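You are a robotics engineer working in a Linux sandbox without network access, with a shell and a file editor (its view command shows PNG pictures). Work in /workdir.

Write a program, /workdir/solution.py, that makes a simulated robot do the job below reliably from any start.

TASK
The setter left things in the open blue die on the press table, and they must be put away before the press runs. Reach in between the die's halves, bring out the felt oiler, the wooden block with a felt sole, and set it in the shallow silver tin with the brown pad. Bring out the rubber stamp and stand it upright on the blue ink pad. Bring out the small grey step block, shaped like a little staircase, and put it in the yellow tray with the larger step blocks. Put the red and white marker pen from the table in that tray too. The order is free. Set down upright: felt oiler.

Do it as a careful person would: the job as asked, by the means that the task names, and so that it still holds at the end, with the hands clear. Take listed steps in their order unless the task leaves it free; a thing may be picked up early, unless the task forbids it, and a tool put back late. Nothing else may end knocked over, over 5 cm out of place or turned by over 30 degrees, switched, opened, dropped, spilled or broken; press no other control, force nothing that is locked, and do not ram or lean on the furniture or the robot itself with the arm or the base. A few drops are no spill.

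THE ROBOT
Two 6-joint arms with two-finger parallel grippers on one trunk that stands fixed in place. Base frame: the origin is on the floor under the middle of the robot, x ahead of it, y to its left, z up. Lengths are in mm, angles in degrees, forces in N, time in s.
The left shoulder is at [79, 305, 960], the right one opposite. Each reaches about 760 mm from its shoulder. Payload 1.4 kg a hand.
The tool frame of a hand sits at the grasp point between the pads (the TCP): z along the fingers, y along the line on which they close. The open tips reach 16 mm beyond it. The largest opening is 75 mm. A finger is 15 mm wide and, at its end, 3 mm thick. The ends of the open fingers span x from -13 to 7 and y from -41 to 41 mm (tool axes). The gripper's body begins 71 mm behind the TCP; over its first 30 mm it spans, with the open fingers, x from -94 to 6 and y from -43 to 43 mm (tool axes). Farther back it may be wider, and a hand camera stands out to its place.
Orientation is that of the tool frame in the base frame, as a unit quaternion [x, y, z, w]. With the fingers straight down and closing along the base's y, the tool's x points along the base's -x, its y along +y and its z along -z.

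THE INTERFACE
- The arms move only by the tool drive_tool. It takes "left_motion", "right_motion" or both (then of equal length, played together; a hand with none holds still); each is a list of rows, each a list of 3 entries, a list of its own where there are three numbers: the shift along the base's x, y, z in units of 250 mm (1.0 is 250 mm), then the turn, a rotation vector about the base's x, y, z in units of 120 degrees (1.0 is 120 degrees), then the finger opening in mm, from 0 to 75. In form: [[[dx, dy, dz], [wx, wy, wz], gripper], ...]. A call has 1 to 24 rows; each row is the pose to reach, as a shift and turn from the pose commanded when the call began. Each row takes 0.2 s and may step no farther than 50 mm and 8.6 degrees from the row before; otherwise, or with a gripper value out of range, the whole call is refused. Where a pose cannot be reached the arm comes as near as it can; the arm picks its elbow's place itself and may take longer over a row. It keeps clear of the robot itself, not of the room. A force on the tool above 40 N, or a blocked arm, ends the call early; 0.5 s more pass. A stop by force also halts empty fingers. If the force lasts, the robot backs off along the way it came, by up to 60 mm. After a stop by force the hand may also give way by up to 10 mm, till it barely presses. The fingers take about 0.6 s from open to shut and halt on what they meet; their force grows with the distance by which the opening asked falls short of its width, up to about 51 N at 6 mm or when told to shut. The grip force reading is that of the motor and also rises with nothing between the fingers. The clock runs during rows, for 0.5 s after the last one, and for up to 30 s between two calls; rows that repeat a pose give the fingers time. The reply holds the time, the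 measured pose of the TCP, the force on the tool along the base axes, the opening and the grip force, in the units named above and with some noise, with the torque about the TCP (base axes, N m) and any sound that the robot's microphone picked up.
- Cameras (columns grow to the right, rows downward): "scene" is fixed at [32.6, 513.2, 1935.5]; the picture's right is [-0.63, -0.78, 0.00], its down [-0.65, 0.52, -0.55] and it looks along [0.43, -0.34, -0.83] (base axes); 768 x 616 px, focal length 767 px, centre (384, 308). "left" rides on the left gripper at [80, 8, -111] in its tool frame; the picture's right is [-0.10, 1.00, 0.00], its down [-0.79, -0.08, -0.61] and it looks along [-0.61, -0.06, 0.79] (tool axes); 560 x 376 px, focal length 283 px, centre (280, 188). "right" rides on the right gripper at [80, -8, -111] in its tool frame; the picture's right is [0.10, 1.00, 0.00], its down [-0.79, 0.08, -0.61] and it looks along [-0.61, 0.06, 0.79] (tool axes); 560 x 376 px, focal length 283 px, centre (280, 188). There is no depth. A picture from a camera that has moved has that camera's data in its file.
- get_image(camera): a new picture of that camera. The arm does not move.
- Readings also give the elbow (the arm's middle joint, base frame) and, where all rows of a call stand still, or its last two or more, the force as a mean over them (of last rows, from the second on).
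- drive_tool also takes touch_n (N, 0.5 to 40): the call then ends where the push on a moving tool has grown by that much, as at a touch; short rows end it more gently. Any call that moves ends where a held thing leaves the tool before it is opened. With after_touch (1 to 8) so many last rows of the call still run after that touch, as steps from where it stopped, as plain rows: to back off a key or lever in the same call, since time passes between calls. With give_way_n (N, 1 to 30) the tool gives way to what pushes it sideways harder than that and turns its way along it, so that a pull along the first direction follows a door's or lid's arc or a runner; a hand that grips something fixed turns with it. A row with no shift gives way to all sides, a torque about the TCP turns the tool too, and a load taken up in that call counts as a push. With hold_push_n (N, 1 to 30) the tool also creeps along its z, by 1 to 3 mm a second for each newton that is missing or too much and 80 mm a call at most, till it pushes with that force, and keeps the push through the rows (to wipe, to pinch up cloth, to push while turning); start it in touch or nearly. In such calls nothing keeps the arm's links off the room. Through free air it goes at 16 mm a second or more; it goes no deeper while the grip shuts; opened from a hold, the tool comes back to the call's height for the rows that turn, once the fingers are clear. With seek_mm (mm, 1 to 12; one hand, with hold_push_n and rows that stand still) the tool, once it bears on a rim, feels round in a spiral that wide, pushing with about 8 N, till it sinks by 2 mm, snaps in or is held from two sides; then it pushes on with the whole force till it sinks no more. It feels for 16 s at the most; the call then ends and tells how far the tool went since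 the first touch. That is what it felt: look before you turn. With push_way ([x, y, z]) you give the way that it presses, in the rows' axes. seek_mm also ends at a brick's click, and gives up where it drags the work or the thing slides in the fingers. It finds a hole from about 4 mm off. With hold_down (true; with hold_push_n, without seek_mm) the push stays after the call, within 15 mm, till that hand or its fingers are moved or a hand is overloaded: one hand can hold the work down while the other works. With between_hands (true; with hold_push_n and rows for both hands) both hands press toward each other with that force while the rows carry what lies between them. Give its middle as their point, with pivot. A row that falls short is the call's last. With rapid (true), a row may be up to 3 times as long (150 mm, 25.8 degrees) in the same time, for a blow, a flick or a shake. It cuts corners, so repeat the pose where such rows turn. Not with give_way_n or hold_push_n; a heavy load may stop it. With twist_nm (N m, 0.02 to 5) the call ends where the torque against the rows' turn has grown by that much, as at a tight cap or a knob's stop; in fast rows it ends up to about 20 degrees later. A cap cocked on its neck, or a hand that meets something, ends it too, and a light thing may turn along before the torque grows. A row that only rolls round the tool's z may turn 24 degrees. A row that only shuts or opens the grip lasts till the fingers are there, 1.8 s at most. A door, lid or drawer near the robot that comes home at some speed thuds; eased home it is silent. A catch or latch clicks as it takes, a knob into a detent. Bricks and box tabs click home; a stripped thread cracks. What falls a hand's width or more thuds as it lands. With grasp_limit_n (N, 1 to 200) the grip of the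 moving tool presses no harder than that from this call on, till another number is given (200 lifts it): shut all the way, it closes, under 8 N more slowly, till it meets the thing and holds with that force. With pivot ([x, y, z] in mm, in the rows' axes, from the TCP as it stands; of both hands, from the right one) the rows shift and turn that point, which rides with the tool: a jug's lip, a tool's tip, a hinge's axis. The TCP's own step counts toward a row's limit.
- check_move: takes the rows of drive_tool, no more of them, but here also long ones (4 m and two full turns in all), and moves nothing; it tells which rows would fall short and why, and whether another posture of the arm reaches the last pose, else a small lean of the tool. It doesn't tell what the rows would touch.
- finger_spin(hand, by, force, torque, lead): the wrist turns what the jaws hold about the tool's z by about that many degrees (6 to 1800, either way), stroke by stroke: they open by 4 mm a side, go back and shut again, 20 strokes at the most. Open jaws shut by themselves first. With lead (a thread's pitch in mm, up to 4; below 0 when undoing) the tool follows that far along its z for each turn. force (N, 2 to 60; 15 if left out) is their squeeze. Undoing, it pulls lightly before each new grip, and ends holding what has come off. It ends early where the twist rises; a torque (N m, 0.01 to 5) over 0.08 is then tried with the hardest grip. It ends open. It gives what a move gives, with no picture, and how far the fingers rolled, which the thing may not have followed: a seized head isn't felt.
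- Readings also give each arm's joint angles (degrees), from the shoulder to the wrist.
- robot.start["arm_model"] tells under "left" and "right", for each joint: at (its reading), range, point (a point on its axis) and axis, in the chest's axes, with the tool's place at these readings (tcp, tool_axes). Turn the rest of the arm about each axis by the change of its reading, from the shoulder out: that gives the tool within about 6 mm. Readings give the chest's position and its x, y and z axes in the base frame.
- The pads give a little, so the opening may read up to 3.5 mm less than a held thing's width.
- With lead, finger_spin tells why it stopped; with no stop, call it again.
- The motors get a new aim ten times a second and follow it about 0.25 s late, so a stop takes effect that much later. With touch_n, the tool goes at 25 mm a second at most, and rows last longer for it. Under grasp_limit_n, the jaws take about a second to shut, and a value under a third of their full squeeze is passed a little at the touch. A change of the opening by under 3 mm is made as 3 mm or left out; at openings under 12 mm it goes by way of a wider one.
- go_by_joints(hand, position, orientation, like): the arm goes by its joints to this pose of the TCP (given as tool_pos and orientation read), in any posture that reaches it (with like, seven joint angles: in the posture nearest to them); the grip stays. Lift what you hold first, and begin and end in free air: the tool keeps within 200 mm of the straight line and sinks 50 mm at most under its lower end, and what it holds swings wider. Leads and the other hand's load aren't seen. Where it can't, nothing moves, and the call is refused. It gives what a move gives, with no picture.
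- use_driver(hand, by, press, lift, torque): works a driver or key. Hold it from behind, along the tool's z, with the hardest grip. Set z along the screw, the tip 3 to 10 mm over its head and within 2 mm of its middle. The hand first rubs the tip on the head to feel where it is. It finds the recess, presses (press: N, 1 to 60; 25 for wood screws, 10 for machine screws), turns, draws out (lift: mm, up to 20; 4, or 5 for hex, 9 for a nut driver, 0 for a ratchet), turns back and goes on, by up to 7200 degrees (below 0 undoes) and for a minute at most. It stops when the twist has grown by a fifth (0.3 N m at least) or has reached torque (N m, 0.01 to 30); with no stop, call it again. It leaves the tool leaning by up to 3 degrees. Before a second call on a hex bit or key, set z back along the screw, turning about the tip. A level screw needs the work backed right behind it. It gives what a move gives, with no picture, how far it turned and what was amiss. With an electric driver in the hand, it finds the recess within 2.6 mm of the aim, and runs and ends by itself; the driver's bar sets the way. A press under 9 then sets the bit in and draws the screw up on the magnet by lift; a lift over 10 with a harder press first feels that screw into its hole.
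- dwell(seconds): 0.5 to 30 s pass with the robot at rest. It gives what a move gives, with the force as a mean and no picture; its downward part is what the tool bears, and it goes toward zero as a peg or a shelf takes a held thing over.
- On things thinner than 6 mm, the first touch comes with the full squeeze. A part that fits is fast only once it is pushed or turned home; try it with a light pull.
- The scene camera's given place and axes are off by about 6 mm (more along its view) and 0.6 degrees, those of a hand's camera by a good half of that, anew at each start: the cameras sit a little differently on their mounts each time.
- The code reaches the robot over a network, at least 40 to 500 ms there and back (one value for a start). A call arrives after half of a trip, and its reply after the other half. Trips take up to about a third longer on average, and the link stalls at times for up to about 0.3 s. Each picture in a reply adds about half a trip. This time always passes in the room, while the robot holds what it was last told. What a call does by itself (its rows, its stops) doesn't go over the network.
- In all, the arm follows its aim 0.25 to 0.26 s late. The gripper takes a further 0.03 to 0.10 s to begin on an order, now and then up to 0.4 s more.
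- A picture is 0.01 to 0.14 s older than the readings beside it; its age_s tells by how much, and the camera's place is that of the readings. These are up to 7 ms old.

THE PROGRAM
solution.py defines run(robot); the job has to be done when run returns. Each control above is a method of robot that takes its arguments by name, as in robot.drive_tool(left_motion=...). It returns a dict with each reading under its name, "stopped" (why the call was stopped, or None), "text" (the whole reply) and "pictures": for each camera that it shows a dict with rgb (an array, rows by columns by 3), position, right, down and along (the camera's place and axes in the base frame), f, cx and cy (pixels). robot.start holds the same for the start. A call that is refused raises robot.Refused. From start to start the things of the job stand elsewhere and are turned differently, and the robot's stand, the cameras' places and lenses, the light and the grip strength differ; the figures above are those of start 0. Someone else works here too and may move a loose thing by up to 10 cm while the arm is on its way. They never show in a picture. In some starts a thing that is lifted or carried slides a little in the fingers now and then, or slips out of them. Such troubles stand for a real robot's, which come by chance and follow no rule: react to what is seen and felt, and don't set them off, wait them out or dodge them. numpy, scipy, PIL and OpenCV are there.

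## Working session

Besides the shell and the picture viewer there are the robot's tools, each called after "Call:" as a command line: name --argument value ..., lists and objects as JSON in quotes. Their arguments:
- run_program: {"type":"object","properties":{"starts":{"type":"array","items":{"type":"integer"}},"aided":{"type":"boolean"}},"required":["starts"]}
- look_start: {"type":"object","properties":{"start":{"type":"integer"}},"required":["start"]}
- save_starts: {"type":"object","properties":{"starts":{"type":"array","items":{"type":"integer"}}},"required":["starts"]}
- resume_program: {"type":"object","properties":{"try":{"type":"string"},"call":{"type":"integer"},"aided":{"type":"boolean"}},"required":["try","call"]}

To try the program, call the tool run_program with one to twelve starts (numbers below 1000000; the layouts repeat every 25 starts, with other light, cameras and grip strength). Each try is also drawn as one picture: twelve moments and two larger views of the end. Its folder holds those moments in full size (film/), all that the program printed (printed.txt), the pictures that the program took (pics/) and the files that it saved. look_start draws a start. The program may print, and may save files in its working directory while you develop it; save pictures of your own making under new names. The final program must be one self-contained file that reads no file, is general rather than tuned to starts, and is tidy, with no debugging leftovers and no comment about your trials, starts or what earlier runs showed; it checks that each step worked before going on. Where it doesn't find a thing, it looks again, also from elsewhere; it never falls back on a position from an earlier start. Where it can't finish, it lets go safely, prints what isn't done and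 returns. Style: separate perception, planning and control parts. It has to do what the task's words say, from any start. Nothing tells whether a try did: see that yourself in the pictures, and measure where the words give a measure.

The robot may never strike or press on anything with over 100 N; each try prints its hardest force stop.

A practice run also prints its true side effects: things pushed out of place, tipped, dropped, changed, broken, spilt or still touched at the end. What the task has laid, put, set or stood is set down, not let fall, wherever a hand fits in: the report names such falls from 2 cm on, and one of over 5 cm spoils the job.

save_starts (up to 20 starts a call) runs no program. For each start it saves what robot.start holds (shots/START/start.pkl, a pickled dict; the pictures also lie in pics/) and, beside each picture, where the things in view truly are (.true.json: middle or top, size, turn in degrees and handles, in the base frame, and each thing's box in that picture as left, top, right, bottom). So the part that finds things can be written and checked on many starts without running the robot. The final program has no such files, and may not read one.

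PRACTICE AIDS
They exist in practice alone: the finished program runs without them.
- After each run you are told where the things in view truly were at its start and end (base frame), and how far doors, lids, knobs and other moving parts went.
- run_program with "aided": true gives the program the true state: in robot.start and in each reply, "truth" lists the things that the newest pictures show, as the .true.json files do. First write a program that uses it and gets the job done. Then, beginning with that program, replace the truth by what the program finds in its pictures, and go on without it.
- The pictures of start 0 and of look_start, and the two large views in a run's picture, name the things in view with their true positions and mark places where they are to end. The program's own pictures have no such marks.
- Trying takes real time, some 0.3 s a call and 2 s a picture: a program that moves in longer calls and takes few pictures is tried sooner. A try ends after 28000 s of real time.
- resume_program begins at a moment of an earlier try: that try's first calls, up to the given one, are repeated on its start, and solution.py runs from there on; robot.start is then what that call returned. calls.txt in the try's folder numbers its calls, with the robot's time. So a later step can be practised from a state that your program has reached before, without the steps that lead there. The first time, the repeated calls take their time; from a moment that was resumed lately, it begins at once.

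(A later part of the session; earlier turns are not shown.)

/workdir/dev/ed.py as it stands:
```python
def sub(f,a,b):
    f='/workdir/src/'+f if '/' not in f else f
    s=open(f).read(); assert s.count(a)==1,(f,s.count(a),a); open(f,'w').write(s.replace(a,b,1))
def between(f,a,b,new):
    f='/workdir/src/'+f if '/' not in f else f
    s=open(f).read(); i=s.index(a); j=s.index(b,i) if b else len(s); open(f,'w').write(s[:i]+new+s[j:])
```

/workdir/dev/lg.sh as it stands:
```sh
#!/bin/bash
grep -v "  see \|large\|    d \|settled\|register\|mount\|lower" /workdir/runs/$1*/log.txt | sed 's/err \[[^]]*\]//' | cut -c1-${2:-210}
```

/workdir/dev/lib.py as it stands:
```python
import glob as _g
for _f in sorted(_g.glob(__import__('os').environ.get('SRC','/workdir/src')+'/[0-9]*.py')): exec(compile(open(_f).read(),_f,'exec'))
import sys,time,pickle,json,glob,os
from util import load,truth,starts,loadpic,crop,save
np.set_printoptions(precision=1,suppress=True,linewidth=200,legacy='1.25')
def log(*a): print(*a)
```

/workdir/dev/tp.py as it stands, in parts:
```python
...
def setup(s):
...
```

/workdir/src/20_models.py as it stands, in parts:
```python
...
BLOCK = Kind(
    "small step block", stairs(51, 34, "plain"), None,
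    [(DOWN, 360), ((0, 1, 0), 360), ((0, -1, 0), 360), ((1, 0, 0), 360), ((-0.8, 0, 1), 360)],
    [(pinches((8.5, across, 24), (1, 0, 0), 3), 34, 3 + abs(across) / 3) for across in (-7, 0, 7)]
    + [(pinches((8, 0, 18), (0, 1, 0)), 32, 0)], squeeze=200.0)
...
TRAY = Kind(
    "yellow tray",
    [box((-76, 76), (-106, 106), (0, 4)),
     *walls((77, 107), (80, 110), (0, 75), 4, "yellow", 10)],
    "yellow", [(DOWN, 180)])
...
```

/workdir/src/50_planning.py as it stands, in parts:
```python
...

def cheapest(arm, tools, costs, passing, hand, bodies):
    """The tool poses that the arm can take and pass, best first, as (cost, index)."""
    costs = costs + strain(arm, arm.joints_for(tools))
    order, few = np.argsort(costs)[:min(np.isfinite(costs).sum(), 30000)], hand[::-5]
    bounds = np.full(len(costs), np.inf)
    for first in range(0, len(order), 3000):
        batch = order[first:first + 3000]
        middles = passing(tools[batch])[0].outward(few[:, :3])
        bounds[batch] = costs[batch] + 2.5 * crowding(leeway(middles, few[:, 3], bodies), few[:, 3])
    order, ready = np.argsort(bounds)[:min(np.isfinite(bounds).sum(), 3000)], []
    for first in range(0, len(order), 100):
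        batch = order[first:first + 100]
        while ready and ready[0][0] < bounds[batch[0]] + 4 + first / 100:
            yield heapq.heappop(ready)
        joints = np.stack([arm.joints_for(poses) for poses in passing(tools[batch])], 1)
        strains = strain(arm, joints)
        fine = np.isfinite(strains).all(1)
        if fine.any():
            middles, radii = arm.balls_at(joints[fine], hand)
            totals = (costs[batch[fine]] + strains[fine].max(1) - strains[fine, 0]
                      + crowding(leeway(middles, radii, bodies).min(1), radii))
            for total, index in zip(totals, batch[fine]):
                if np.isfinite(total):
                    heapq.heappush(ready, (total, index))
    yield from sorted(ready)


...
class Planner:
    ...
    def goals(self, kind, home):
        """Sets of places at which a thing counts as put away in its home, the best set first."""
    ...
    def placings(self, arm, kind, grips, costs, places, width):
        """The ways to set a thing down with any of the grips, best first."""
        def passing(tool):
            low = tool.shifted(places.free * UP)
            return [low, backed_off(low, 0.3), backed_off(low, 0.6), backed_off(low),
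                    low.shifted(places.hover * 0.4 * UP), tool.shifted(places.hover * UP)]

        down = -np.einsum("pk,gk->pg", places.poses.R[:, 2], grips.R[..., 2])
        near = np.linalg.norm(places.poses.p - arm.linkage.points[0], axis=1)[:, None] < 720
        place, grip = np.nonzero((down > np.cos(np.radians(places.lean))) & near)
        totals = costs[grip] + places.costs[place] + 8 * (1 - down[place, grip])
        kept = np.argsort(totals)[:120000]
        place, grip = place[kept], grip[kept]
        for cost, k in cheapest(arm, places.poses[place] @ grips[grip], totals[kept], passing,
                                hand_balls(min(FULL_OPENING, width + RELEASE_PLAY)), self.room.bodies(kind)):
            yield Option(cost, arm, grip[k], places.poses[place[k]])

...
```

```bash
cd /workdir/dev; export OMP_NUM_THREADS=1 OPENBLAS_NUM_THREADS=1; python - <<'E'
from ed import *
f='50_planning.py'
sub(f,'''def cheapest(arm''','''def thinned(costs, most):
    """The indices of the finite costs, lowest first; of too many, the higher ones are left out more often."""
    order = np.argsort(costs)[:np.isfinite(costs).sum()]
    if len(order) <= most:
        return order
    shares = np.linspace(0, 1, most)
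    return order[(shares * most + shares ** 2 * (len(order) - 1 - most)).astype(int)]


def cheapest(arm''')
sub(f,'''    order, few = np.argsort(costs)[:min(np.isfinite(costs).sum(), 30000)], hand[::-5]
''','''    order, few = thinned(costs, 30000), hand[::-5]
''')
sub(f,'''        kept = np.argsort(totals)[:120000]
''','''        kept = thinned(totals, 120000)
''')
E
python - <<'E'
import sys; sys.argv=['x']
from tp import *
room,arms,pl=setup(8)
g=pl.goals(BLOCK,TRAY); print([len(x.poses) for x in g]); th=room.things[BLOCK]
for a in arms:
    picks=pl.picks(a,th); print(len(picks))
    if not picks: continue
    costs,ind=map(np.array,zip(*picks)); grips=BLOCK.grips[ind]; places=g[0]
    for P in g:
        t0=time.time(); o=next(pl.placings(a,BLOCK,grips,costs,P,34),None); print(o and (o.cost,o.place.p),time.time()-t0)
E
```

```text
[108044, 108044, 108044, 18654]
0
10
(25.21205460212589, array([ 436.5, -425.6,  919. ])) 1.8215970993041992
None 1.856914758682251
None 1.9560625553131104
(21.626558833128428, array([ 387.4, -450.4,  919. ])) 1.1784977912902832
```

```bash
cd /workdir/dev; export OMP_NUM_THREADS=1 OPENBLAS_NUM_THREADS=1; python - <<'E'
from ed import *
f='50_planning.py'
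sub(f,'''np.argsort(bounds)[:min(np.isfinite(bounds).sum(), 3000)], []''','''thinned(bounds, 3000), []''')
E
python - <<'E'
import sys; sys.argv=['x']
from tp import *
room,arms,pl=setup(8)
g=pl.goals(BLOCK,TRAY); print([len(x.poses) for x in g]); th=room.things[BLOCK]
for a in arms:
    picks=pl.picks(a,th); print(len(picks))
    if not picks: continue
    costs,ind=map(np.array,zip(*picks)); grips=BLOCK.grips[ind]; places=g[0]
    for P in g:
        t0=time.time(); o=next(pl.placings(a,BLOCK,grips,costs,P,34),None); print(o and (o.cost,o.place.p),time.time()-t0)
E
timeout 300 python tp.py "[3,12,16]" | cut -c1-100; bash mk.sh; timeout 200 python rp.py 13:0 q
```

```text
[108044, 108044, 108044, 18654]
0
10
(24.4081826849411, array([ 425.7, -429.4,  919. ])) 2.0031094551086426
(23.82045365642149, array([ 424.9, -425.9,  919. ])) 1.6906418800354004
(23.5469554769433, array([ 437.3, -429.2,  917.9])) 1.7707765102386475
(21.45081565241312, array([ 387.4, -450.4,  919. ])) 0.9775986671447754
start 3 [600. 130. 900.] 4
   block 0 tier 0 right 38 lean 90 10 to [ 368. -102.  920.] [ 34.   1. 124.  -0.] [83. 62. 93. 18.]
   pen 0 tier 1 left 26 lean 33 38 to [465. -89. 907.] [ 79.  55. 120.  91.] [ 70.  32.  94. -38.] 5
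   oiler 1 tier 0 left 31 lean 82 82 to [347. 550. 900.] [70. -0. 99.  1.] [149. -50.  27. -15.] 3s
   oiler 0 tier 0 left 6 lean 20 20 to [415. 329. 910.] [ 93.  55. 105.  49.] [103.  47.  89.  -3.] 
   stamp 1 tier 0 left 25 lean 82 82 to [362. 565. 900.] [ 47.  13. 110.   3.] [156. -53.  71.  -3.]
   stamp 0 tier 0 left 5 lean 25 25 to [356. 109. 914.] [ 88.  55.  73. -42.] [ 99.  55. 106.  39.] 
start 12 [600. 130. 900.] 4
   block 0 tier 0 right 39 lean 90 10 to [ 375. -100.  920.] [ 34.   1. 124.   0.] [82. 63. 95. 28.]
   pen 0 tier 1 left 30 lean 33 38 to [ 482. -100.  905.] [ 84.  52.  60. -88.] [ 69.  33.  85. -50.
   oiler 1 tier 0 left 32 lean 82 82 to [347. 550. 900.] [70. -0. 99.  1.] [149. -50.  27. -15.] 3s
   oiler 0 tier 0 left 7 lean 20 20 to [381. 308. 910.] [ 95.  52.  77. -41.] [110.  48.  83. -18.] 
   stamp 1 tier 0 left 24 lean 82 82 to [362. 565. 900.] [ 47.  13. 110.   3.] [156. -53.  71.  -3.]
   stamp 0 tier 0 left 4 lean 25 25 to [407. 149. 914.] [ 91.  50.  78. -26.] [96. 50. 97. 14.] 0s
start 16 [600. 130. 900.] 4
   block 0 tier 0 right 39 lean 90 10 to [ 375. -100.  920.] [ 34.   1. 124.  -0.] [82. 63. 95. 28.]
   pen 0 tier 1 left 27 lean 33 38 to [ 470. -100.  907.] [ 81.  51. 118.  84.] [ 69.  32.  86. -48.
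   oiler 1 tier 0 left 32 lean 82 82 to [347. 550. 900.] [70. -0. 99.  1.] [149. -50.  27. -15.] 3s
   oiler 0 tier 0 left 7 lean 20 20 to [382. 304. 910.] [ 95.  52.  77. -41.] [111.  47.  88.  -6.] 
   stamp 1 tier 0 left 25 lean 82 82 to [362. 565. 900.] [ 47.  13. 110.   3.] [156. -53.  71.  -3.]
   stamp 0 tier 0 left 5 lean 25 25 to [385. 157. 914.] [ 86.  58. 109.  49.] [ 99.  54.  75. -36.] 
small step block 4 missed 0 median [0.9 2.  0.2] p90 [1.9 3.  1.3] max [2.2 3.5 1.7]
marker pen 3 missed 0 median [0.4 0.7 0.4] p90 [4.3 2.1 0.7] max [5.2 2.5 0.7]
felt oiler 5 missed 0 median [3.6 1.  0.9] p90 [7.  1.7 1.1] max [9.1 2.1 1.1]
rubber stamp 8 missed 0 median [1.9 1.  1.3] p90 [4.1 3.  2.2] max [7.2 4.3 2.4]
```

Call:
run_program --starts '[36,3,8,21,17,20]' --aided true

```text
start 36: the program ran to its end; ended at 598 s after 224 calls; force stops 0; side effects: none; picture: runs/016_start36/film.png
truly, at the start (base frame, mm): felt oiler middle [687.0, 30.0, 1133.0], turned -90.0 degrees; oil tin top [390.0, 100.0, 904.0], turned -90.0 degrees; rubber stamp middle [690.0, -70.0, 1149.0], turned -90.0 degrees; ink pad top [398.0, -78.0, 914.0], turned 79.0 degrees; small step block middle [690.0, -180.0, 1127.0], turned -90.0 degrees; parts tray middle [410.0, -263.0, 937.0], turned -77.0 degrees; marker pen middle [486.0, 100.0, 909.0], turned -83.0 degrees; large step block middle [370.0, -311.0, 924.0], turned -78.0 degrees; oil pad tin middle [390.0, 100.0, 908.0], turned -90.0 degrees; large step block middle [353.0, -238.0, 924.0], turned -82.0 degrees; large step block middle [448.0, -293.0, 924.0], turned -70.0 degrees; clamp nut middle [612.0, 272.0, 946.0], turned -90.0 degrees; large step block middle [431.0, -220.0, 924.0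], turned -68.0 degrees; front die strap middle [612.0, 290.0, 928.0], turned -90.0 degrees; front heel block middle [612.0, 355.0, 909.0], turned -90.0 degrees; ink pad middle [362.0, -71.0, 908.0], turned 79.0 degrees
truly, at the end (base frame, mm): felt oiler middle [392.0, 98.0, 935.0], turned -90.0 degrees; oil tin top [390.0, 100.0, 904.0], turned -90.0 degrees; rubber stamp middle [398.0, -78.0, 953.0], turned -100.0 degrees; ink pad top [398.0, -78.0, 914.0], turned 79.0 degrees; small step block middle [404.0, -236.0, 920.0], turned -92.0 degrees; parts tray middle [410.0, -263.0, 937.0], turned -77.0 degrees; marker pen middle [500.0, -247.0, 914.0], turned -79.0 degrees; large step block middle [370.0, -311.0, 924.0], turned -78.0 degrees; large step block middle [353.0, -238.0, 924.0], turned -82.0 degrees; large step block middle [443.0, -295.0, 924.0], turned -67.0 degrees
truly, parts that move: die lifter pad slides from 0 (shut) to 52 (open) mm: -0 at the start, -0 to -0 on the way, -0 at the end
Setback: the right arm was stopped (stopped in row 5 (right hand): the arm was blocked; the commanded pose is now the measured one).
RESULT small step block True
RESULT marker pen True
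RESULT felt oiler True
RESULT rubber stamp True
All four things are put away.
cpu 199.446198788 real 1163.4115681648254

start 3: the program ran to its end; ended at 667 s after 205 calls; force stops 0; side effects: none; picture: runs/016_start3/film.png
truly, at the start (base frame, mm): felt oiler middle [687.0, 230.0, 1133.0], turned -90.0 degrees; oil tin top [415.0, 329.0, 904.0], turned 2.0 degrees; rubber stamp middle [690.0, 130.0, 1149.0], turned -90.0 degrees; ink pad top [355.0, 109.0, 914.0], turned -54.0 degrees; small step block middle [690.0, 20.0, 1127.0], turned -90.0 degrees; parts tray middle [393.0, -103.0, 937.0], turned -79.0 degrees; marker pen middle [520.0, 189.0, 909.0], turned -107.0 degrees; oil pad tin middle [415.0, 329.0, 908.0], turned 2.0 degrees; ink pad middle [385.0, 130.0, 908.0], turned -54.0 degrees; large step block middle [351.0, -149.0, 924.0], turned -81.0 degrees; front die strap middle [612.0, 490.0, 928.0], turned -90.0 degrees; large step block middle [429.0, -134.0, 924.0], turned -72.0 degrees; large step block middle [337.0, -75.0, 924.0], turned -84.0 degrees; large step block middle [416.0, -61.0, 924.0], turned -71.0 degrees; front heel block middle [612.0, 555.0, 909.0], turned -90.0 degrees
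truly, at the end (base frame, mm): felt oiler middle [417.0, 329.0, 935.0], turned -179.0 degrees; oil tin top [416.0, 329.0, 904.0], turned 2.0 degrees; rubber stamp middle [359.0, 107.0, 953.0], turned -56.0 degrees; ink pad top [356.0, 109.0, 914.0], turned -55.0 degrees; small step block middle [378.0, -78.0, 920.0], turned -82.0 degrees; parts tray middle [393.0, -103.0, 937.0], turned -79.0 degrees; marker pen middle [473.0, -91.0, 914.0], turned 99.0 degrees; oil pad tin middle [416.0, 329.0, 908.0], turned 2.0 degrees
truly, parts that move: die lifter pad slides from 0 (shut) to 52 (open) mm: -0 at the start, -0 to -0 on the way, -0 at the end
Setback: the small step block is not where it was.
Setback: the small step block is not where it was.
RESULT small step block True
RESULT marker pen True
RESULT felt oiler True
RESULT rubber stamp True
All four things are put away.
cpu 277.62049617099996 real 1316.414806842804

start 8: the program ran to its end; ended at 688 s after 159 calls; force stops 0; side effects: stamp is still touched; small step block was let fall 3 cm into its place; picture: runs/016_start8/film.png
truly, at the start (base frame, mm): felt oiler middle [737.0, -120.0, 1133.0], turned -90.0 degrees; oil tin top [433.0, -42.0, 904.0], turned 66.0 degrees; rubber stamp middle [740.0, -220.0, 1149.0], turned -90.0 degrees; small step block middle [740.0, -330.0, 1127.0], turned -90.0 degrees; parts tray middle [441.0, -465.0, 937.0], turned -101.0 degrees; marker pen middle [553.0, -154.0, 909.0], turned 95.0 degrees; ink pad middle [432.0, -237.0, 908.0], turned -102.0 degrees; oil pad tin middle [433.0, -42.0, 908.0], turned 66.0 degrees; large step block middle [385.0, -492.0, 924.0], turned -102.0 degrees; large step block middle [463.0,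 -508.0, 924.0], turned -94.0 degrees; front heel block middle [662.0, 205.0, 909.0], turned -90.0 degrees; strap clamp middle [660.0, 400.0, 910.0], turned -86.0 degrees; front die strap middle [662.0, 140.0, 928.0], turned -90.0 degrees; clamp nut middle [662.0, 122.0, 946.0], turned -90.0 degrees
truly, at the end (base frame, mm): felt oiler middle [430.0, -43.0, 935.0], turned -113.0 degrees; oil tin top [433.0, -42.0, 904.0], turned 66.0 degrees; rubber stamp middle [410.0, -709.0, 1006.0], turned -124.0 degrees; ink pad top [397.0, -229.0, 914.0], turned -102.0 degrees; small step block middle [689.0, -327.0, 1126.0], turned -52.0 degrees; parts tray middle [441.0, -465.0, 937.0], turned -101.0 degrees; marker pen middle [480.0, -448.0, 953.0], turned -41.0 degrees; large step block middle [463.0, -508.0, 924.0], turned -94.0 degrees; large step block middle [385.0, -492.0, 924.0], turned -102.0 degrees; large step block middle [399.0, -419.0, 924.0], turned -106.0 degrees; clamp nut middle [800.0, -624.0, 946.0], turned -90.0 degrees; spanner middle [670.0, -1030.0, 904.0], turned -82.0 degrees
truly, parts that move: die lifter pad slides from 0 (shut) to 52 (open) mm: -0 at the start, -0 to -0 on the way, -0 at the end
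Setback: the small step block slipped out of the fingers.
Setback: no grip brings the small step block to the yellow tray.
RESULT small step block True
RESULT marker pen True
RESULT felt oiler True

  File "solution.py", line 2006, in advance
    self.carry_aside(move.arm, move.place)
    ~~~~~~~~~~~~~~~~^^^^^^^^^^^^^^^^^^^^^^
  File "solution.py", line 1963, in carry_aside
    if not self.put_down(arm, goals, look):
           ~~~~~~~~~~~~~^^^^^^^^^^^^^^^^^^
  File "solution.py", line 1909, in put_down
    self.go(arm, tool.shifted(places.hover * UP))
    ~~~~~~~^^^^^^^^^^^^^^^^^^^^^^^^^^^^^^^^^^^^^^
  File "solution.py", line 1789, in go
    self.travel(arm, arm.joints_for(pose))
    ~~~~~~~~~~~^^^^^^^^^^^^^^^^^^^^^^^^^^^
  File "solution.py", line 1778, in travel
    arm.follow(path, 0.7 if arm.held else 1.0)
    ~~~~~~~~~~^^^^^^^^^^^^^^^^^^^^^^^^^^^^^^^^
  File "solution.py", line 1677, in follow
    if not self._drive(*poses[0].offset(poses[1:]), **options):
           ~~~~~~~~~~~^^^^^^^^^^^^^^^^^^^^^^^^^^^^^^^^^^^^^^^^
  File "solution.py", line 1649, in _drive
    reply = self.robot.drive_tool(**{f"{self.side}_motion": rows}, **options)
  File "solution.py", line 2108, in call
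    reply = getattr(s.r, name)(**kw); _S["n"] += 1
    return self._answer()
           ~~~~~~~~~~~~^^
    nap()
    ~~~^^
       ~~~~~~~~~~~~~^^^^^^^^^^^^^^^^^^^^
  File "solution.py", line 2115, in _alarm
    def _alarm(*a): raise _Late()
                    ^^^^^^^^^^^^^
<run_path>._Late

cpu 451.97406351 real 1500.012849330902

start 21: the program ran to its end; ended at 451 s after 173 calls; force stops 0; side effects: none; picture: runs/016_start21/film.png
truly, at the start (base frame, mm): felt oiler middle [687.0, 30.0, 1133.0], turned -90.0 degrees; oil tin top [390.0, 100.0, 904.0], turned -90.0 degrees; rubber stamp middle [690.0, -70.0, 1149.0], turned -90.0 degrees; ink pad top [376.0, -74.0, 914.0], turned -138.0 degrees; small step block middle [690.0, -180.0, 1127.0], turned -90.0 degrees; parts tray middle [400.0, -300.0, 937.0], turned -90.0 degrees; marker pen middle [535.0, -3.0, 909.0], turned 85.0 degrees; large step block middle [350.0, -338.0, 924.0], turned -91.0 degrees; large step block middle [350.0, -263.0, 924.0], turned -95.0 degrees; oil pad tin middle [390.0, 100.0, 908.0], turned -90.0 degrees; large step block middle [430.0, -338.0, 924.0], turned -83.0 degrees; large step block middle [430.0, -263.0, 924.0], turned -81.0 degrees; clamp nut middle [612.0, 272.0, 946.0], turned -90.0 degrees; front die strap middle [612.0, 290.0, 928.0], turned -90.0 degrees; front heel block middle [612.0, 355.0, 909.0], turned -90.0 degrees; strap clamp middle [610.0, 550.0, 910.0], turned -86.0 degrees
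truly, at the end (base frame, mm): felt oiler middle [388.0, 100.0, 935.0], turned -90.0 degrees; oil tin top [390.0, 100.0, 904.0], turned -90.0 degrees; rubber stamp middle [379.0, -71.0, 953.0], turned 36.0 degrees; ink pad top [376.0, -74.0, 914.0], turned -138.0 degrees; small step block middle [390.0, -278.0, 920.0], turned -89.0 degrees; parts tray middle [400.0, -300.0, 937.0], turned -90.0 degrees; marker pen middle [463.0, -303.0, 912.0], turned -90.0 degrees; large step block middle [350.0, -337.0, 924.0], turned -91.0 degrees; large step block middle [350.0, -262.0, 924.0], turned -95.0 degrees; large step block middle [426.0, -338.0, 924.0], turned -79.0 degrees; large step block middle [437.0, -262.0, 924.0], turned -84.0 degrees
truly, parts that move: die lifter pad slides from 0 (shut) to 52 (open) mm: -0 at the start, -0 to -0 on the way, -0 at the end
RESULT small step block True
RESULT marker pen True
RESULT felt oiler True
RESULT rubber stamp True
All four things are put away.
cpu 116.05018160499999 real 846.3998808860779

start 17: the program ran to its end; ended at 709 s after 232 calls; force stops 0; side effects: ink pad on the floor; ink pad was pushed out of place; stamp is still touched; picture: runs/016_start17/film.png
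truly, at the start (base frame, mm): felt oiler middle [687.0, 280.0, 1133.0], turned -90.0 degrees; oil tin top [390.0, 350.0, 904.0], turned -90.0 degrees; rubber stamp middle [690.0, 180.0, 1149.0], turned -90.0 degrees; ink pad top [401.0, 170.0, 914.0], turned 103.0 degrees; small step block middle [690.0, 70.0, 1127.0], turned -90.0 degrees; parts tray middle [400.0, -50.0, 937.0], turned -90.0 degrees; marker pen middle [534.0, 241.0, 909.0], turned -127.0 degrees; oil pad tin middle [390.0, 350.0, 908.0], turned -90.0 degrees; ink pad middle [366.0, 162.0, 908.0], turned 103.0 degrees; large step block middle [350.0, -13.0, 924.0], turned -95.0 degrees; large step block middle [430.0, -13.0, 924.0], turned -81.0 degrees; clamp nut middle [612.0, 522.0, 946.0], turned -90.0 degrees; front die strap middle [612.0, 540.0, 928.0], turned -90.0 degrees; large step block middle [430.0, -88.0, 924.0], turned -83.0 degrees; spanner middle [620.0, -630.0, 904.0], turned -82.0 degrees
truly, at the end (base frame, mm): felt oiler middle [393.0, 348.0, 935.0], turned -90.0 degrees; oil tin top [390.0, 350.0, 904.0], turned -90.0 degrees; rubber stamp middle [346.0, 479.0, 1009.0], turned -60.0 degrees; parts tray middle [400.0, -50.0, 937.0], turned -90.0 degrees; marker pen middle [388.0, -52.0, 920.0], turned -179.0 degrees; oil pad tin middle [390.0, 350.0, 908.0], turned -90.0 degrees; clamp nut middle [612.0, 522.0, 946.0], turned -90.0 degrees; front die strap middle [612.0, 540.0, 928.0], turned -90.0 degrees; front heel block middle [612.0, 605.0, 909.0], turned -90.0 degrees; strap clamp middle [610.0, 800.0, 910.0], turned -86.0 degrees
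truly, parts that move: die lifter pad slides from 0 (shut) to 52 (open) mm: -0 at the start, -0 to -0 on the way, -0 at the end
Setback: the small step block slipped out of the fingers.
RESULT small step block True
RESULT marker pen True
RESULT felt oiler True
Setback: the left arm does not get to its aim.
Setback: the ink pad is nowhere to be seen.
t any(certain(self.look_at(place, kind)) for place in tour):
                       ~~~~~~~~~~~~^^^^^^^^^^^^^
  File "solution.py", line 1819, in look_at
    return self.eyes.look_from_hand(arm, [wanted], target).get(wanted, NO_MATCH)
           ~~~~~~~~~~~~~~~~~~~~~~~~^^^^^^^^^^^^^^^^^^^^^^^
  File "solution.py", line 1151, in look_from_hand
    seen, guesses = self._recognise(picture, wanted, near=near), {}
                    ~~~~~~~~~~~~~~~^^^^^^^^^^^^^^^^^^^^^^^^^^^^
  File "solution.py", line 1221, in _recognise
    result = self._search(picture, kind, screens, known.middle if known else near)
  File "solution.py", line 1240, in _search
    result = search(picture, kind, places, screens, kind.rests[:1], count)
  File "solution.py", line 1042, in search
    trials.append(first_fit(picture, kind, pose))
                  ~~~~~~~~~^^^^^^^^^^^^^^^^^^^^^
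  File "solution.py", line 1015, in first_fit
    score = Fit(picture, Guess(picture.camera), [outline]).coarse(blurs_for(picture, kind, pose)[:2], 160)
  File "solution.py", line 827, in coarse
    cells = np.sqrt(np.linalg.det(later) / np.linalg.det(information))
                    ~~~~~~~~~~~~~^^^^^^^
    r = _umath_linalg.det(a, signature=signature)
  File "solution.py", line 2115, in _alarm
    def _alarm(*a): raise _Late()
                    ^^^^^^^^^^^^^
<run_path>._Late

cpu 247.259165056 real 1500.0108048915863

start 20: the program ran to its end; ended at 502 s after 178 calls; force stops 0; side effects: none; picture: runs/016_start20/film.png
truly, at the start (base frame, mm): felt oiler middle [737.0, 380.0, 1133.0], turned -90.0 degrees; oil tin top [440.0, 450.0, 904.0], turned -90.0 degrees; rubber stamp middle [740.0, 280.0, 1149.0], turned -90.0 degrees; ink pad top [398.0, 276.0, 914.0], turned -103.0 degrees; small step block middle [740.0, 170.0, 1127.0], turned -90.0 degrees; parts tray middle [450.0, 50.0, 937.0], turned -90.0 degrees; marker pen middle [568.0, 408.0, 909.0], turned -88.0 degrees; ink pad middle [433.0, 268.0, 908.0], turned -103.0 degrees; oil pad tin middle [440.0, 450.0, 908.0], turned -90.0 degrees; large step block middle [480.0, 87.0, 924.0], turned -81.0 degrees; large step block middle [400.0, 12.0, 924.0], turned -91.0 degrees; large step block middle [480.0, 12.0, 924.0], turned -83.0 degrees; spanner middle [670.0, -530.0, 904.0], turned -82.0 degrees
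truly, at the end (base frame, mm): felt oiler middle [441.0, 449.0, 935.0], turned -91.0 degrees; oil tin top [440.0, 450.0, 904.0], turned -90.0 degrees; rubber stamp middle [407.0, 277.0, 953.0], turned -105.0 degrees; ink pad top [398.0, 276.0, 914.0], turned -103.0 degrees; small step block middle [440.0, 74.0, 920.0], turned -87.0 degrees; parts tray middle [450.0, 50.0, 937.0], turned -90.0 degrees; marker pen middle [538.0, 43.0, 914.0], turned 90.0 degrees; oil pad tin middle [440.0, 450.0, 908.0], turned -90.0 degrees; ink pad middle [433.0, 268.0, 908.0], turned -103.0 degrees
truly, parts that move: die lifter pad slides from 0 (shut) to 52 (open) mm: -0 at the start, -0 to -0 on the way, -0 at the end
RESULT small step block True
RESULT marker pen True
RESULT felt oiler True
RESULT rubber stamp True
All four things are put away.
cpu 127.554298608 real 921.8953294754028
```

```bash
cd /workdir/dev; ./lg.sh 016_start17 230 | head -90
```

```text
[8 15s]   miss yellow tray 0.0 0.0
[8 15s]   miss ink pad 0.0 0.0
[8 15s]   miss oil tin 0.0 0.0
[8 15s]   miss marker pen 0.0 0.0
[8 15s]   miss felt oiler 0.0 0.0
[8 15s]   miss rubber stamp 0.0 0.0
[11 52s]   miss small step block 0.0 0.0
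[11 52s]   view left True  [('oiler', [20.0, 5.0, 0.0]), ('block', [11.0, 1.0, 0.0])]
[11 52s] PLAN small step block 0 left 34.8 [368.9 -57.9 918.9] [ 26.8  46.2  46.    1.2 116.1   1.5] [49.8 35.4 68.7 49.3 85.1 -9.6]
[13 71s]   view left True  [('oiler', [13.0, 3.0, 0.0]), ('block', [9.0, 1.0, 0.0])]
[15 75s]   view left True  [('block', [8.0, 1.0, 0.0])]
[17 80s]   grip small step block tool [ 691.2   62.1 1132.7] true (array([ 690.,   70., 1127.]), -90.0, 0) force [-3.7 -0.3  0. ]
[18 82s]   gap 33.7 34
[24 93s]   placing 10 20.0 [388.2 -57.8 917.3] 0 [ 43.9  37.   68.6  47.3  64.2 -40.6]
[25 100s]   ! stopped in row 7 (left hand): the held thing left the tool; the commanded pose is now the measured one None []
[25 100s] SETBACK the small step block slipped out of the fingers
[29 107s]   miss small step block 0.0 0.0
[29 107s]   view left True  [('tray', [13.0, 2.0, 2.0]), ('block', [92.0, -325.0, -17.0])]
[31 140s]   view left True  [('tray', [11.0, 6.0, 2.0]), ('block', [92.0, -327.0, -17.0])]
[31 140s] RESULT small step block True
[31 140s] PLAN marker pen 0 left 19.5 [399.2 -56.1 906. ] [ 11.6  35.7  72.4  49.  112.3  61.4] [ 48.1  34.   74.6  43.7 105.6  46.6]
[34 156s]   view left True  [('tin', [12.0, 4.0, 1.0]), ('pen', [11.0, 2.0, 1.0])]
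[36 159s]   view left True  [('tin', [11.0, 4.0, 1.0]), ('pen', [11.0, 2.0, 1.0])]
[40 167s]   grip marker pen tool [537.9 239.6 920.4] true (array([534., 241., 909.]), -127.0, 0) force [-1.6 -0.7  5.9]
[41 169s]   gap 15.5 18
[45 177s]   placing 10 13.9 [395.2 -56.1 906. ] 0 [ 48.3  33.7  75.6  43.3 105.8  46.4]
[47 189s]   grip 0.84 0.93 1 [-2.8 -0.9  5.6] [-0.3 -0.9  0.3]
[47 189s]   view left True  [('tray', [9.0, 4.0, 2.0])]
[47 189s]   placing 10 13.8 [401.5 -57.8 906. ] 0 [ 47.8  34.2  73.4  45.4 105.1  47.1]
[54 211s]   release marker pen tool [392.1 -53.4 927.3] true (array([388., -57., 922.]), -179.0, 24) force [-1.8  0.9  5.2]
[58 217s]   view left True  [('tray', [3.0, 2.0, 2.0]), ('pen', [14.0, -0.0, -5.0])]
[58 217s] RESULT marker pen True
[58 217s] PLAN felt oiler 1 left 33.8 [364.3 606.4 900. ] [ 2.6 35.2 57.9  4.5 90.6  0.1] [-62.2  17.3 134.8 -45.9  28.  -14.4]
[60 225s]   view left True  [('oiler', [14.0, 3.0, 0.0])]
[62 229s]   view left True  [('oiler', [15.0, 2.0, 0.0])]
[66 236s]   grip felt oiler tool [ 697.4  280.8 1144.2] true (array([ 687.,  280., 1133.]), -90.0, 0) force [1.3 0.  1.7]
[67 238s]   gap 59.2 60
[70 244s]   placing 0 13.9 [364.3 606.4 900. ] 0 [-61.9  17.6 135.2 -47.1  28.1 -13.8]
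[74 256s]   grip 0.81 0.95 1 [ 1.2 -0.5 -1. ] [0.9 1.5 0.3]
[74 256s]   view left True  []
[75 256s]   placing 0 14.7 [364.3 606.4 900. ] 0 [-61.6  19.  136.2 -53.   28.9 -10.4]
[79 266s]   release felt oiler tool [362.9 608.5 935.4] true (array([353., 594., 924.]), -90.0, 3) force [-0.2  0.2  4.9]
[82 271s] PLAN felt oiler 0 left 8.0 [402.8 355.6 911.5] [-46.5  25.   86.3  47.4  68.3 -43.4] [ -7.8   3.6 111.8  34.9  86.1  -6.8]
[84 275s]   view left True  [('tin', [11.0, 4.0, 1.0]), ('oiler', [16.0, 4.0, 0.0])]
[86 278s]   view left True  [('tin', [11.0, 1.0, 1.0]), ('oiler', [15.0, 4.0, 0.0])]
[89 285s]   grip felt oiler tool [369.1 598.7 930.7] true (array([354., 594., 923.]), -91.0, 0) force [-1.   0.   1.8]
[90 287s]   gap 59.6 60
[93 292s]   placing 0 3.9 [401.  350.5 911.5] 0 [ -7.2   3.5 112.6  34.4  86.1  -6.5]
[95 297s]   grip 0.9 0.98 1 [-0.7 -0.8  0.3] [ 0.3  0.2 -0.2]
[95 297s]   view left True  [('tin', [11.0, 3.0, 1.0])]
[95 297s]   placing 0 4.6 [401.5 353.4 911.5] 0 [ -8.    3.5 112.9  34.   85.9  -7.4]
[101 308s]   release felt oiler tool [406.3 353.9 939.6] true (array([393., 349., 935.]), -90.0, 1) force [ 1.2 -0.1  7.8]
[105 314s]   view left True  [('tin', [11.0, 3.0, 1.0]), ('oiler', [14.0, 4.0, -0.0])]
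[105 314s] RESULT felt oiler True
[107 320s]   miss rubber stamp 0.0 0.0
[107 320s]   view left True  [('stamp', [14.0, 1.0, -0.0])]
[107 320s] PLAN rubber stamp 1 left 26.2 [379.5 621.2 900. ] [ 14.2  43.4  40.6  11.1 103.5   1.2] [-50.1   9.8 143.9 -58.4  69.2  -1.9]
[109 328s]   view left False  [('stamp', [16.0, 2.0, -0.0])]
[111 331s]   view left False  [('stamp', [18.0, 3.0, -0.0])]
[121 348s]   grip rubber stamp tool [ 703.5  182.4 1168.6] true (array([ 690.,  180., 1149.]), -90.0, 0) force [ 1.2  0.6 -0.1]
[122 351s]   gap 29.6 32
[125 357s]   placing 0 11.1 [379.5 621.2 900. ] 0 [-49.9  10.1 143.9 -58.6  69.7  -2. ]
[129 369s]   grip 0.83 0.93 1 [ 0.1  0.  -4.7] [-0.4  0.2  0.5]
[129 369s]   view left True  []
[130 369s]   placing 0 12.2 [379.5 621.2 900. ] 0 [-50.   11.3 142.8 -58.9  69.3  -1.4]
[136 383s]   release rubber stamp tool [381.1 624.6 961.7] true (array([366., 613., 939.]), -59.0, 2) force [ 1.8  3.1 -0.2]
[139 388s] PLAN rubber stamp 0 left 4.1 [373.5 190.9 914. ] [-44.2  25.6  80.1  45.1  82.6 -13.1] [ 23.3   2.3 105.7  46.1 105.7  29.1]
[141 392s]   view left True  [('stamp', [15.0, 4.0, -0.0])]
[143 395s]   view left True  [('stamp', [15.0, 4.0, -0.0])]
[148 404s]   grip rubber stamp tool [381.7 617.8 955.6] true (array([367., 614., 939.]), -59.0, 0) force [0.2 2.2 1.7]
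[149 407s]   gap 28.9 32
[152 413s]   placing 0 2.8 [373.5 190.9 914. ] 0 [ 23.1   2.4 105.9  45.8 105.8  29.1]
[155 420s]   grip 0.79 0.93 1 [-0.7 -0.5 -0.3] [-0.2 -0.9 -0.2]
[155 420s]   view left True  [('tray', [14.0, 1.0, 2.0]), ('pad', [13.0, 2.0, -1.0]), ('tin', [11.0, 4.0, 1.0]), ('oiler', [14.0, 7.0, -0.0])]
[155 420s]   placing 0 3.0 [373.8 191.2 914. ] 0 [ 22.6   2.8 105.5  46.4 105.   28.7]
[162 433s] SETBACK the left arm does not get to its aim
[162 433s]   placing 0 2.7 [373.8 191.2 914. ] 0 [ 22.6   2.8 105.5  46.4 105.   28.7]
[166 439s]   grip 0.77 0.93 3 [ 14.4   4.5 -13.4] [-3.6 21.4  2.4]
[166 439s]   view left True  [('tray', [14.0, 1.0, 2.0]), ('tin', [11.0, 5.0, 1.0]), ('oiler', [14.0, 7.0, -0.0])]
[168 445s]   grip 0.84 0.92 1 [ 0.1  0.2 -0.4] [-0.4  0.3 -0.1]
[168 445s]   miss ink pad 0.0 0.0
[168 445s]   view left True  [('tray', [5.0, -0.0, 2.0]), ('tin', [9.0, 4.0, 1.0]), ('oiler', [12.0, 5.0, -0.0]), ('block', [338.0, -272.0, 871.0])]
[169 445s]   miss ink pad 0.0 0.0
[171 456s]   grip 0.87 0.92 1 [-0.1  0.   0.3] [-0.2 -0.1 -0. ]
[171 456s]   miss ink pad 0.0 0.0
[171 456s]   view left True  [('tray', [14.0, -1.0, 2.0]), ('tin', [10.0, 4.0, 1.0]), ('oiler', [12.0, 6.0, -0.0]), ('block', [342.0, -273.0, 871.0])]
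[173 464s]   grip 0.81 0.92 1 [ 0.   0.1 -0.1] [ 0.  -0.1  0.1]
[173 464s]   miss ink pad 0.0 0.0
[173 464s]   view left True  [('tray', [7.0, 3.0, 2.0]), ('pen', [15.0, -5.0, -5.0])]
[175 472s]   grip 0.83 0.93 1 [-0.2 -0.1  0.5] [-0.1  0.2 -0.1]
```

View /workdir/runs/016_start17/film.png

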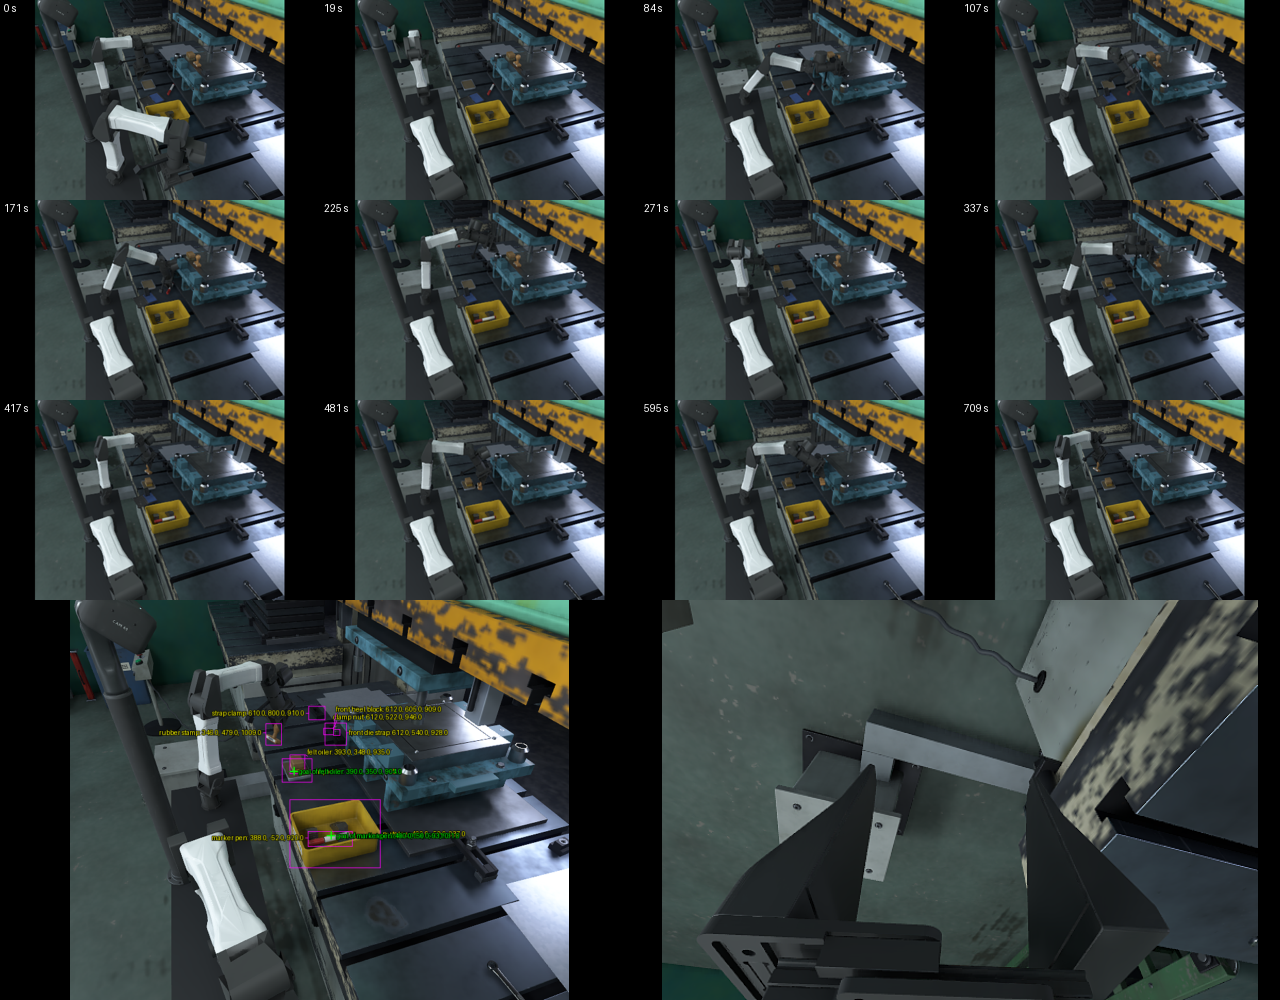

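```bash
cd /workdir/dev; awk -F'[][ ]' '($2>=17 && $2<=31)||($2>=155 && $2<=166)||$2==8' ../runs/016_start17/log.txt | cut -c1-200; python vw.py 16:17 29,31,155,166 2 1.2 1
```

```text
[8 15s]   miss yellow tray 0.0 0.0
[8 15s]   see yellow tray 0.88 1.0
[8 15s]   miss ink pad 0.0 0.0
[8 15s]   see ink pad 0.82 0.9
[8 15s]   miss oil tin 0.0 0.0
[8 15s]   see oil tin 0.92 1.0
[8 15s]   miss marker pen 0.0 0.0
[8 15s]   see marker pen 0.92 1.0
[8 15s]   miss felt oiler 0.0 0.0
[8 15s]   see felt oiler 0.82 1.0
[8 15s]   miss rubber stamp 0.0 0.0
[8 15s]   see rubber stamp 0.44 0.72
[8 15s]   large 0.84 1.0
[8 15s]   large 0.83 1.0
[8 15s]   large 0.55 0.71
[17 80s]     d l 6 [ 691.2   62.1 1132.7] 86 F [-3.7 -0.3  0. ] gap 69.9 
[17 80s]   settled [-0.5  0.8  1.3] [-0.2 -0.6 -0.1]
[17 80s]   grip small step block tool [ 691.2   62.1 1132.7] true (array([ 690.,   70., 1127.]), -90.0, 0) force [-3.7 -0.3  0. ]
[18 82s]     d l 3 [ 692.3   61.4 1133.5] 87 F [-1.  -0.8  1.1] gap 33.7 
[18 82s]   gap 33.7 34
[19 84s]     d l 6 [ 691.4   62.1 1132.9] 88 F [ 6.9 -3.4  0.6] gap 33.7 held [-0.2 -0.6 -6.1] z 1127.0 (-90.0, 1)
[20 86s]     d l 6 [ 688.8   61.3 1136. ] 87 F [ 8.5 -3.9 -1.8] gap 33.7 held [ 2.1  2.  -5.4] z 1128.0 (-90.0, 2)
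[21 87s]     d l 5 [ 687.    62.  1135.8] 87 F [ 1.8 -1.7 -4.4] gap 33.7 held [ 1.   2.2 -5.6] z 1129.0 (-90.0, 2)
[22 89s]     d l 5 [ 686.3   61.  1149.8] 89 F [ 2.8 -1.1 -2.9] gap 33.7 held [ 1.8  3.4 -5.1] z 1142.0 (-90.0, 2)
[23 91s]     d l 8 [ 629.8   65.6 1180.2] 78 F [ 9.2 -4.   2.4] gap 33.7 held [ 5.1 -0.1 -5.3] z 1169.0 (-89.0, 9)
[24 93s]     d l 5 [ 629.3   64.2 1164.5] 77 F [ -8.5   5.6 -10.1] gap 33.7 held [ 3.7  0.3 -5.9] z 1155.0 (-90.0, 10)
[24 93s]   settled [ 3.1 -1.5 -1.7] [ 0.   0.2 -0.2]
[24 93s]   placing 10 20.0 [388.2 -57.8 917.3] 0 [ 43.9  37.   68.6  47.3  64.2 -40.6]
[25 100s]     d l 20 [ 568.9   34.  1181. ] 75 F [-5.3  3.8 -4.6] gap 0.0 held [ 285.5  153.5 -183. ] z 939.0 (-103.0, 90)
[25 100s]   ! stopped in row 7 (left hand): the held thing left the tool; the commanded pose is now the measured one None []
[25 100s] SETBACK the small step block slipped out of the fingers
[26 101s]     d l 3 [ 568.9   33.9 1184.1] 75 F [-2.5  2.3 -4.4] gap 30.0 
[27 103s]     d l 3 [ 568.7   33.1 1185. ] 75 F [-0.5  0.1  0.4] gap 75.0 
[28 107s]     d l 14 [ 490.5   79.9 1039.1] 36 F [ 1.6 -1.4  1.1] gap 75.0 
[28 107s]   settled [-1.1  1.  -9. ] [ 0.7  1.  -0.4]
[29 107s]   register 0.84 276 [-0.7  0.1 -0.4 -0.2 -0.7  0.1 -2.4 -2.5  0.4]
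[29 107s]   see yellow tray 0.79 0.38
[29 107s]   miss small step block 0.0 0.0
[29 107s]   see small step block 0.71 0.93
[29 107s]   view left True err [  0.5   1.3  -2.8  -4.3  -0.6   0.6 -16.7  11.8  -1. ] [('tray', [13.0, 2.0, 2.0]), ('block', [92.0, -325.0, -17.0])]
[30 140s]     d l 12 [406.1 -32.  997.4] 43 F [ 2.6 -2.4  0.1] gap 75.0 
[30 140s]   settled [ 0.2 -2.8  9. ] [-1.2 -1.1 -0.4]
[31 140s]   register 0.46 131 [-0.3 -0.4  0.7 -0.2  0.   0.1  1.3  0.9 -0.1]
[31 140s]   see yellow tray 0.96 0.64
[31 140s]   see small step block 0.68 0.9
[31 140s]   view left True err [  0.2   1.   -2.2  -4.5  -0.5   0.7 -15.8  12.2  -1.2] [('tray', [11.0, 6.0, 2.0]), ('block', [92.0, -327.0, -17.0])]
[31 140s] RESULT small step block True
[31 140s] PLAN marker pen 0 left 19.5 [399.2 -56.1 906. ] [ 11.6  35.7  72.4  49.  112.3  61.4] [ 48.1  34.   74.6  43.7 105.6  46.6]
[155 420s]   grip 0.79 0.93 1 [-0.7 -0.5 -0.3] [-0.2 -0.9 -0.2]
[155 420s]   register 0.82 255 [-0.3 -0.2 -0.1  0.1  0.6 -0.5  1.   0.3  0.1]
[155 420s]   see yellow tray 0.73 0.32
[155 420s]   see ink pad 0.81 0.38
[155 420s]   see oil tin 0.94 0.38
[155 420s]   see felt oiler 0.97 1.0
[155 420s]   view left True err [ -0.1   0.7  -2.2  -4.5  -0.8   0.6 -18.8   6.1  -0.9] [('tray', [14.0, 1.0, 2.0]), ('pad', [13.0, 2.0, -1.0]), ('tin', [11.0, 4.0, 1.0]), ('oiler', [14.0, 7.0, -0.0])
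[155 420s]   placing 0 3.0 [373.8 191.2 914. ] 0 [ 22.6   2.8 105.5  46.4 105.   28.7]
[156 423s]     d l 4 [ 373.2  193.3 1028.2] 30 F [ 0.7 -0.5  0.1] gap 28.9 held [ 9.3 -1.  -3. ] z 1010.0 (-80.0, 1)
[157 425s]     d l 4 [ 373.3  191.  1022.4] 29 F [-1.4  0.  -1.5] gap 28.9 held [ 9.1 -2.6 -3.4] z 1005.0 (-80.0, 1)
[157 425s]   settled [1.6 1.  1.4] [ 0.  -0.4 -0.1]
[158 427s]     d l 6 [378.7 189.7 993.3] 30 F [ 1.7 -1.4  6.4] gap 28.9 held [ 9.6 -2.  -4.1] z 976.0 (-80.0, 1)
[159 428s]     d l 4 [379.5 190.2 993.3] 31 F [ 0.1 -2.8 11. ] gap 28.9 held [10.6 -2.3 -4.9] z 976.0 (-80.0, 1)
[160 430s]     d l 4 [381.1 190.1 992.9] 32 F [-3.3 -2.  13.8] gap 28.9 held [10.  -2.4 -5.2] z 976.0 (-80.0, 1)
[161 431s]     d l 5 [391.1 190.2 990. ] 33 F [-0.7 -1.5 14.6] gap 28.9 held [12.3 -1.8 -8. ] z 974.0 (-80.0, 8)
[162 433s]     d l 5 [391.  190.9 988.8] 33 F [ 0.7 -1.6 16.4] gap 28.9 held [11.3 -2.7 -7.6] z 973.0 (-80.0, 8)
[162 433s]   settled [-16.1   1.1  -7.1] [ 0.4  4.  -0.1]
[162 433s] SETBACK the left arm does not get to its aim
[162 433s]   placing 0 2.7 [373.8 191.2 914. ] 0 [ 22.6   2.8 105.5  46.4 105.   28.7]
[163 435s]     d l 6 [346.7 200.5 983.8] 21 F [-0.1  1.1  2.4] gap 28.9 held [11.2 -0.3 -5.1] z 969.0 (-81.0, 22)
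[164 437s]     d l 7 [ 355.2  191.9 1008.1] 22 F [ 1.2 -0.3 -2.3] gap 28.9 held [14.5  0.5 -7.7] z 994.0 (-81.0, 28)
[165 439s]     d l 6 [ 375.2  192.  1023.6] 29 F [ 0.5 -0.2 -0.6] gap 28.9 held [14.4 -0.3 -9.7] z 1009.0 (-80.0, 22)
[165 439s]   settled [-0.2 -0.   0.1] [ 0.1  0.1 -0.1]
[166 439s]   grip 0.77 0.93 3 [ 14.4   4.5 -13.4] [-3.6 21.4  2.4]
[166 439s]   register 0.83 271 [ 0.   0.   0.  -0.   0.  -0.   0.1  0.1 -0.1]
[166 439s]   see yellow tray 0.8 0.35
[166 439s]   see ink pad 0.1 0.2
[166 439s]   see oil tin 0.98 0.47
[166 439s]   see felt oiler 0.97 1.0
[166 439s]   view left True err [ -0.1   0.7  -2.2  -4.4  -0.8   0.6 -18.7   6.   -0.8] [('tray', [14.0, 1.0, 2.0]), ('tin', [11.0, 5.0, 1.0]), ('oiler', [14.0, 7.0, -0.0])]
```

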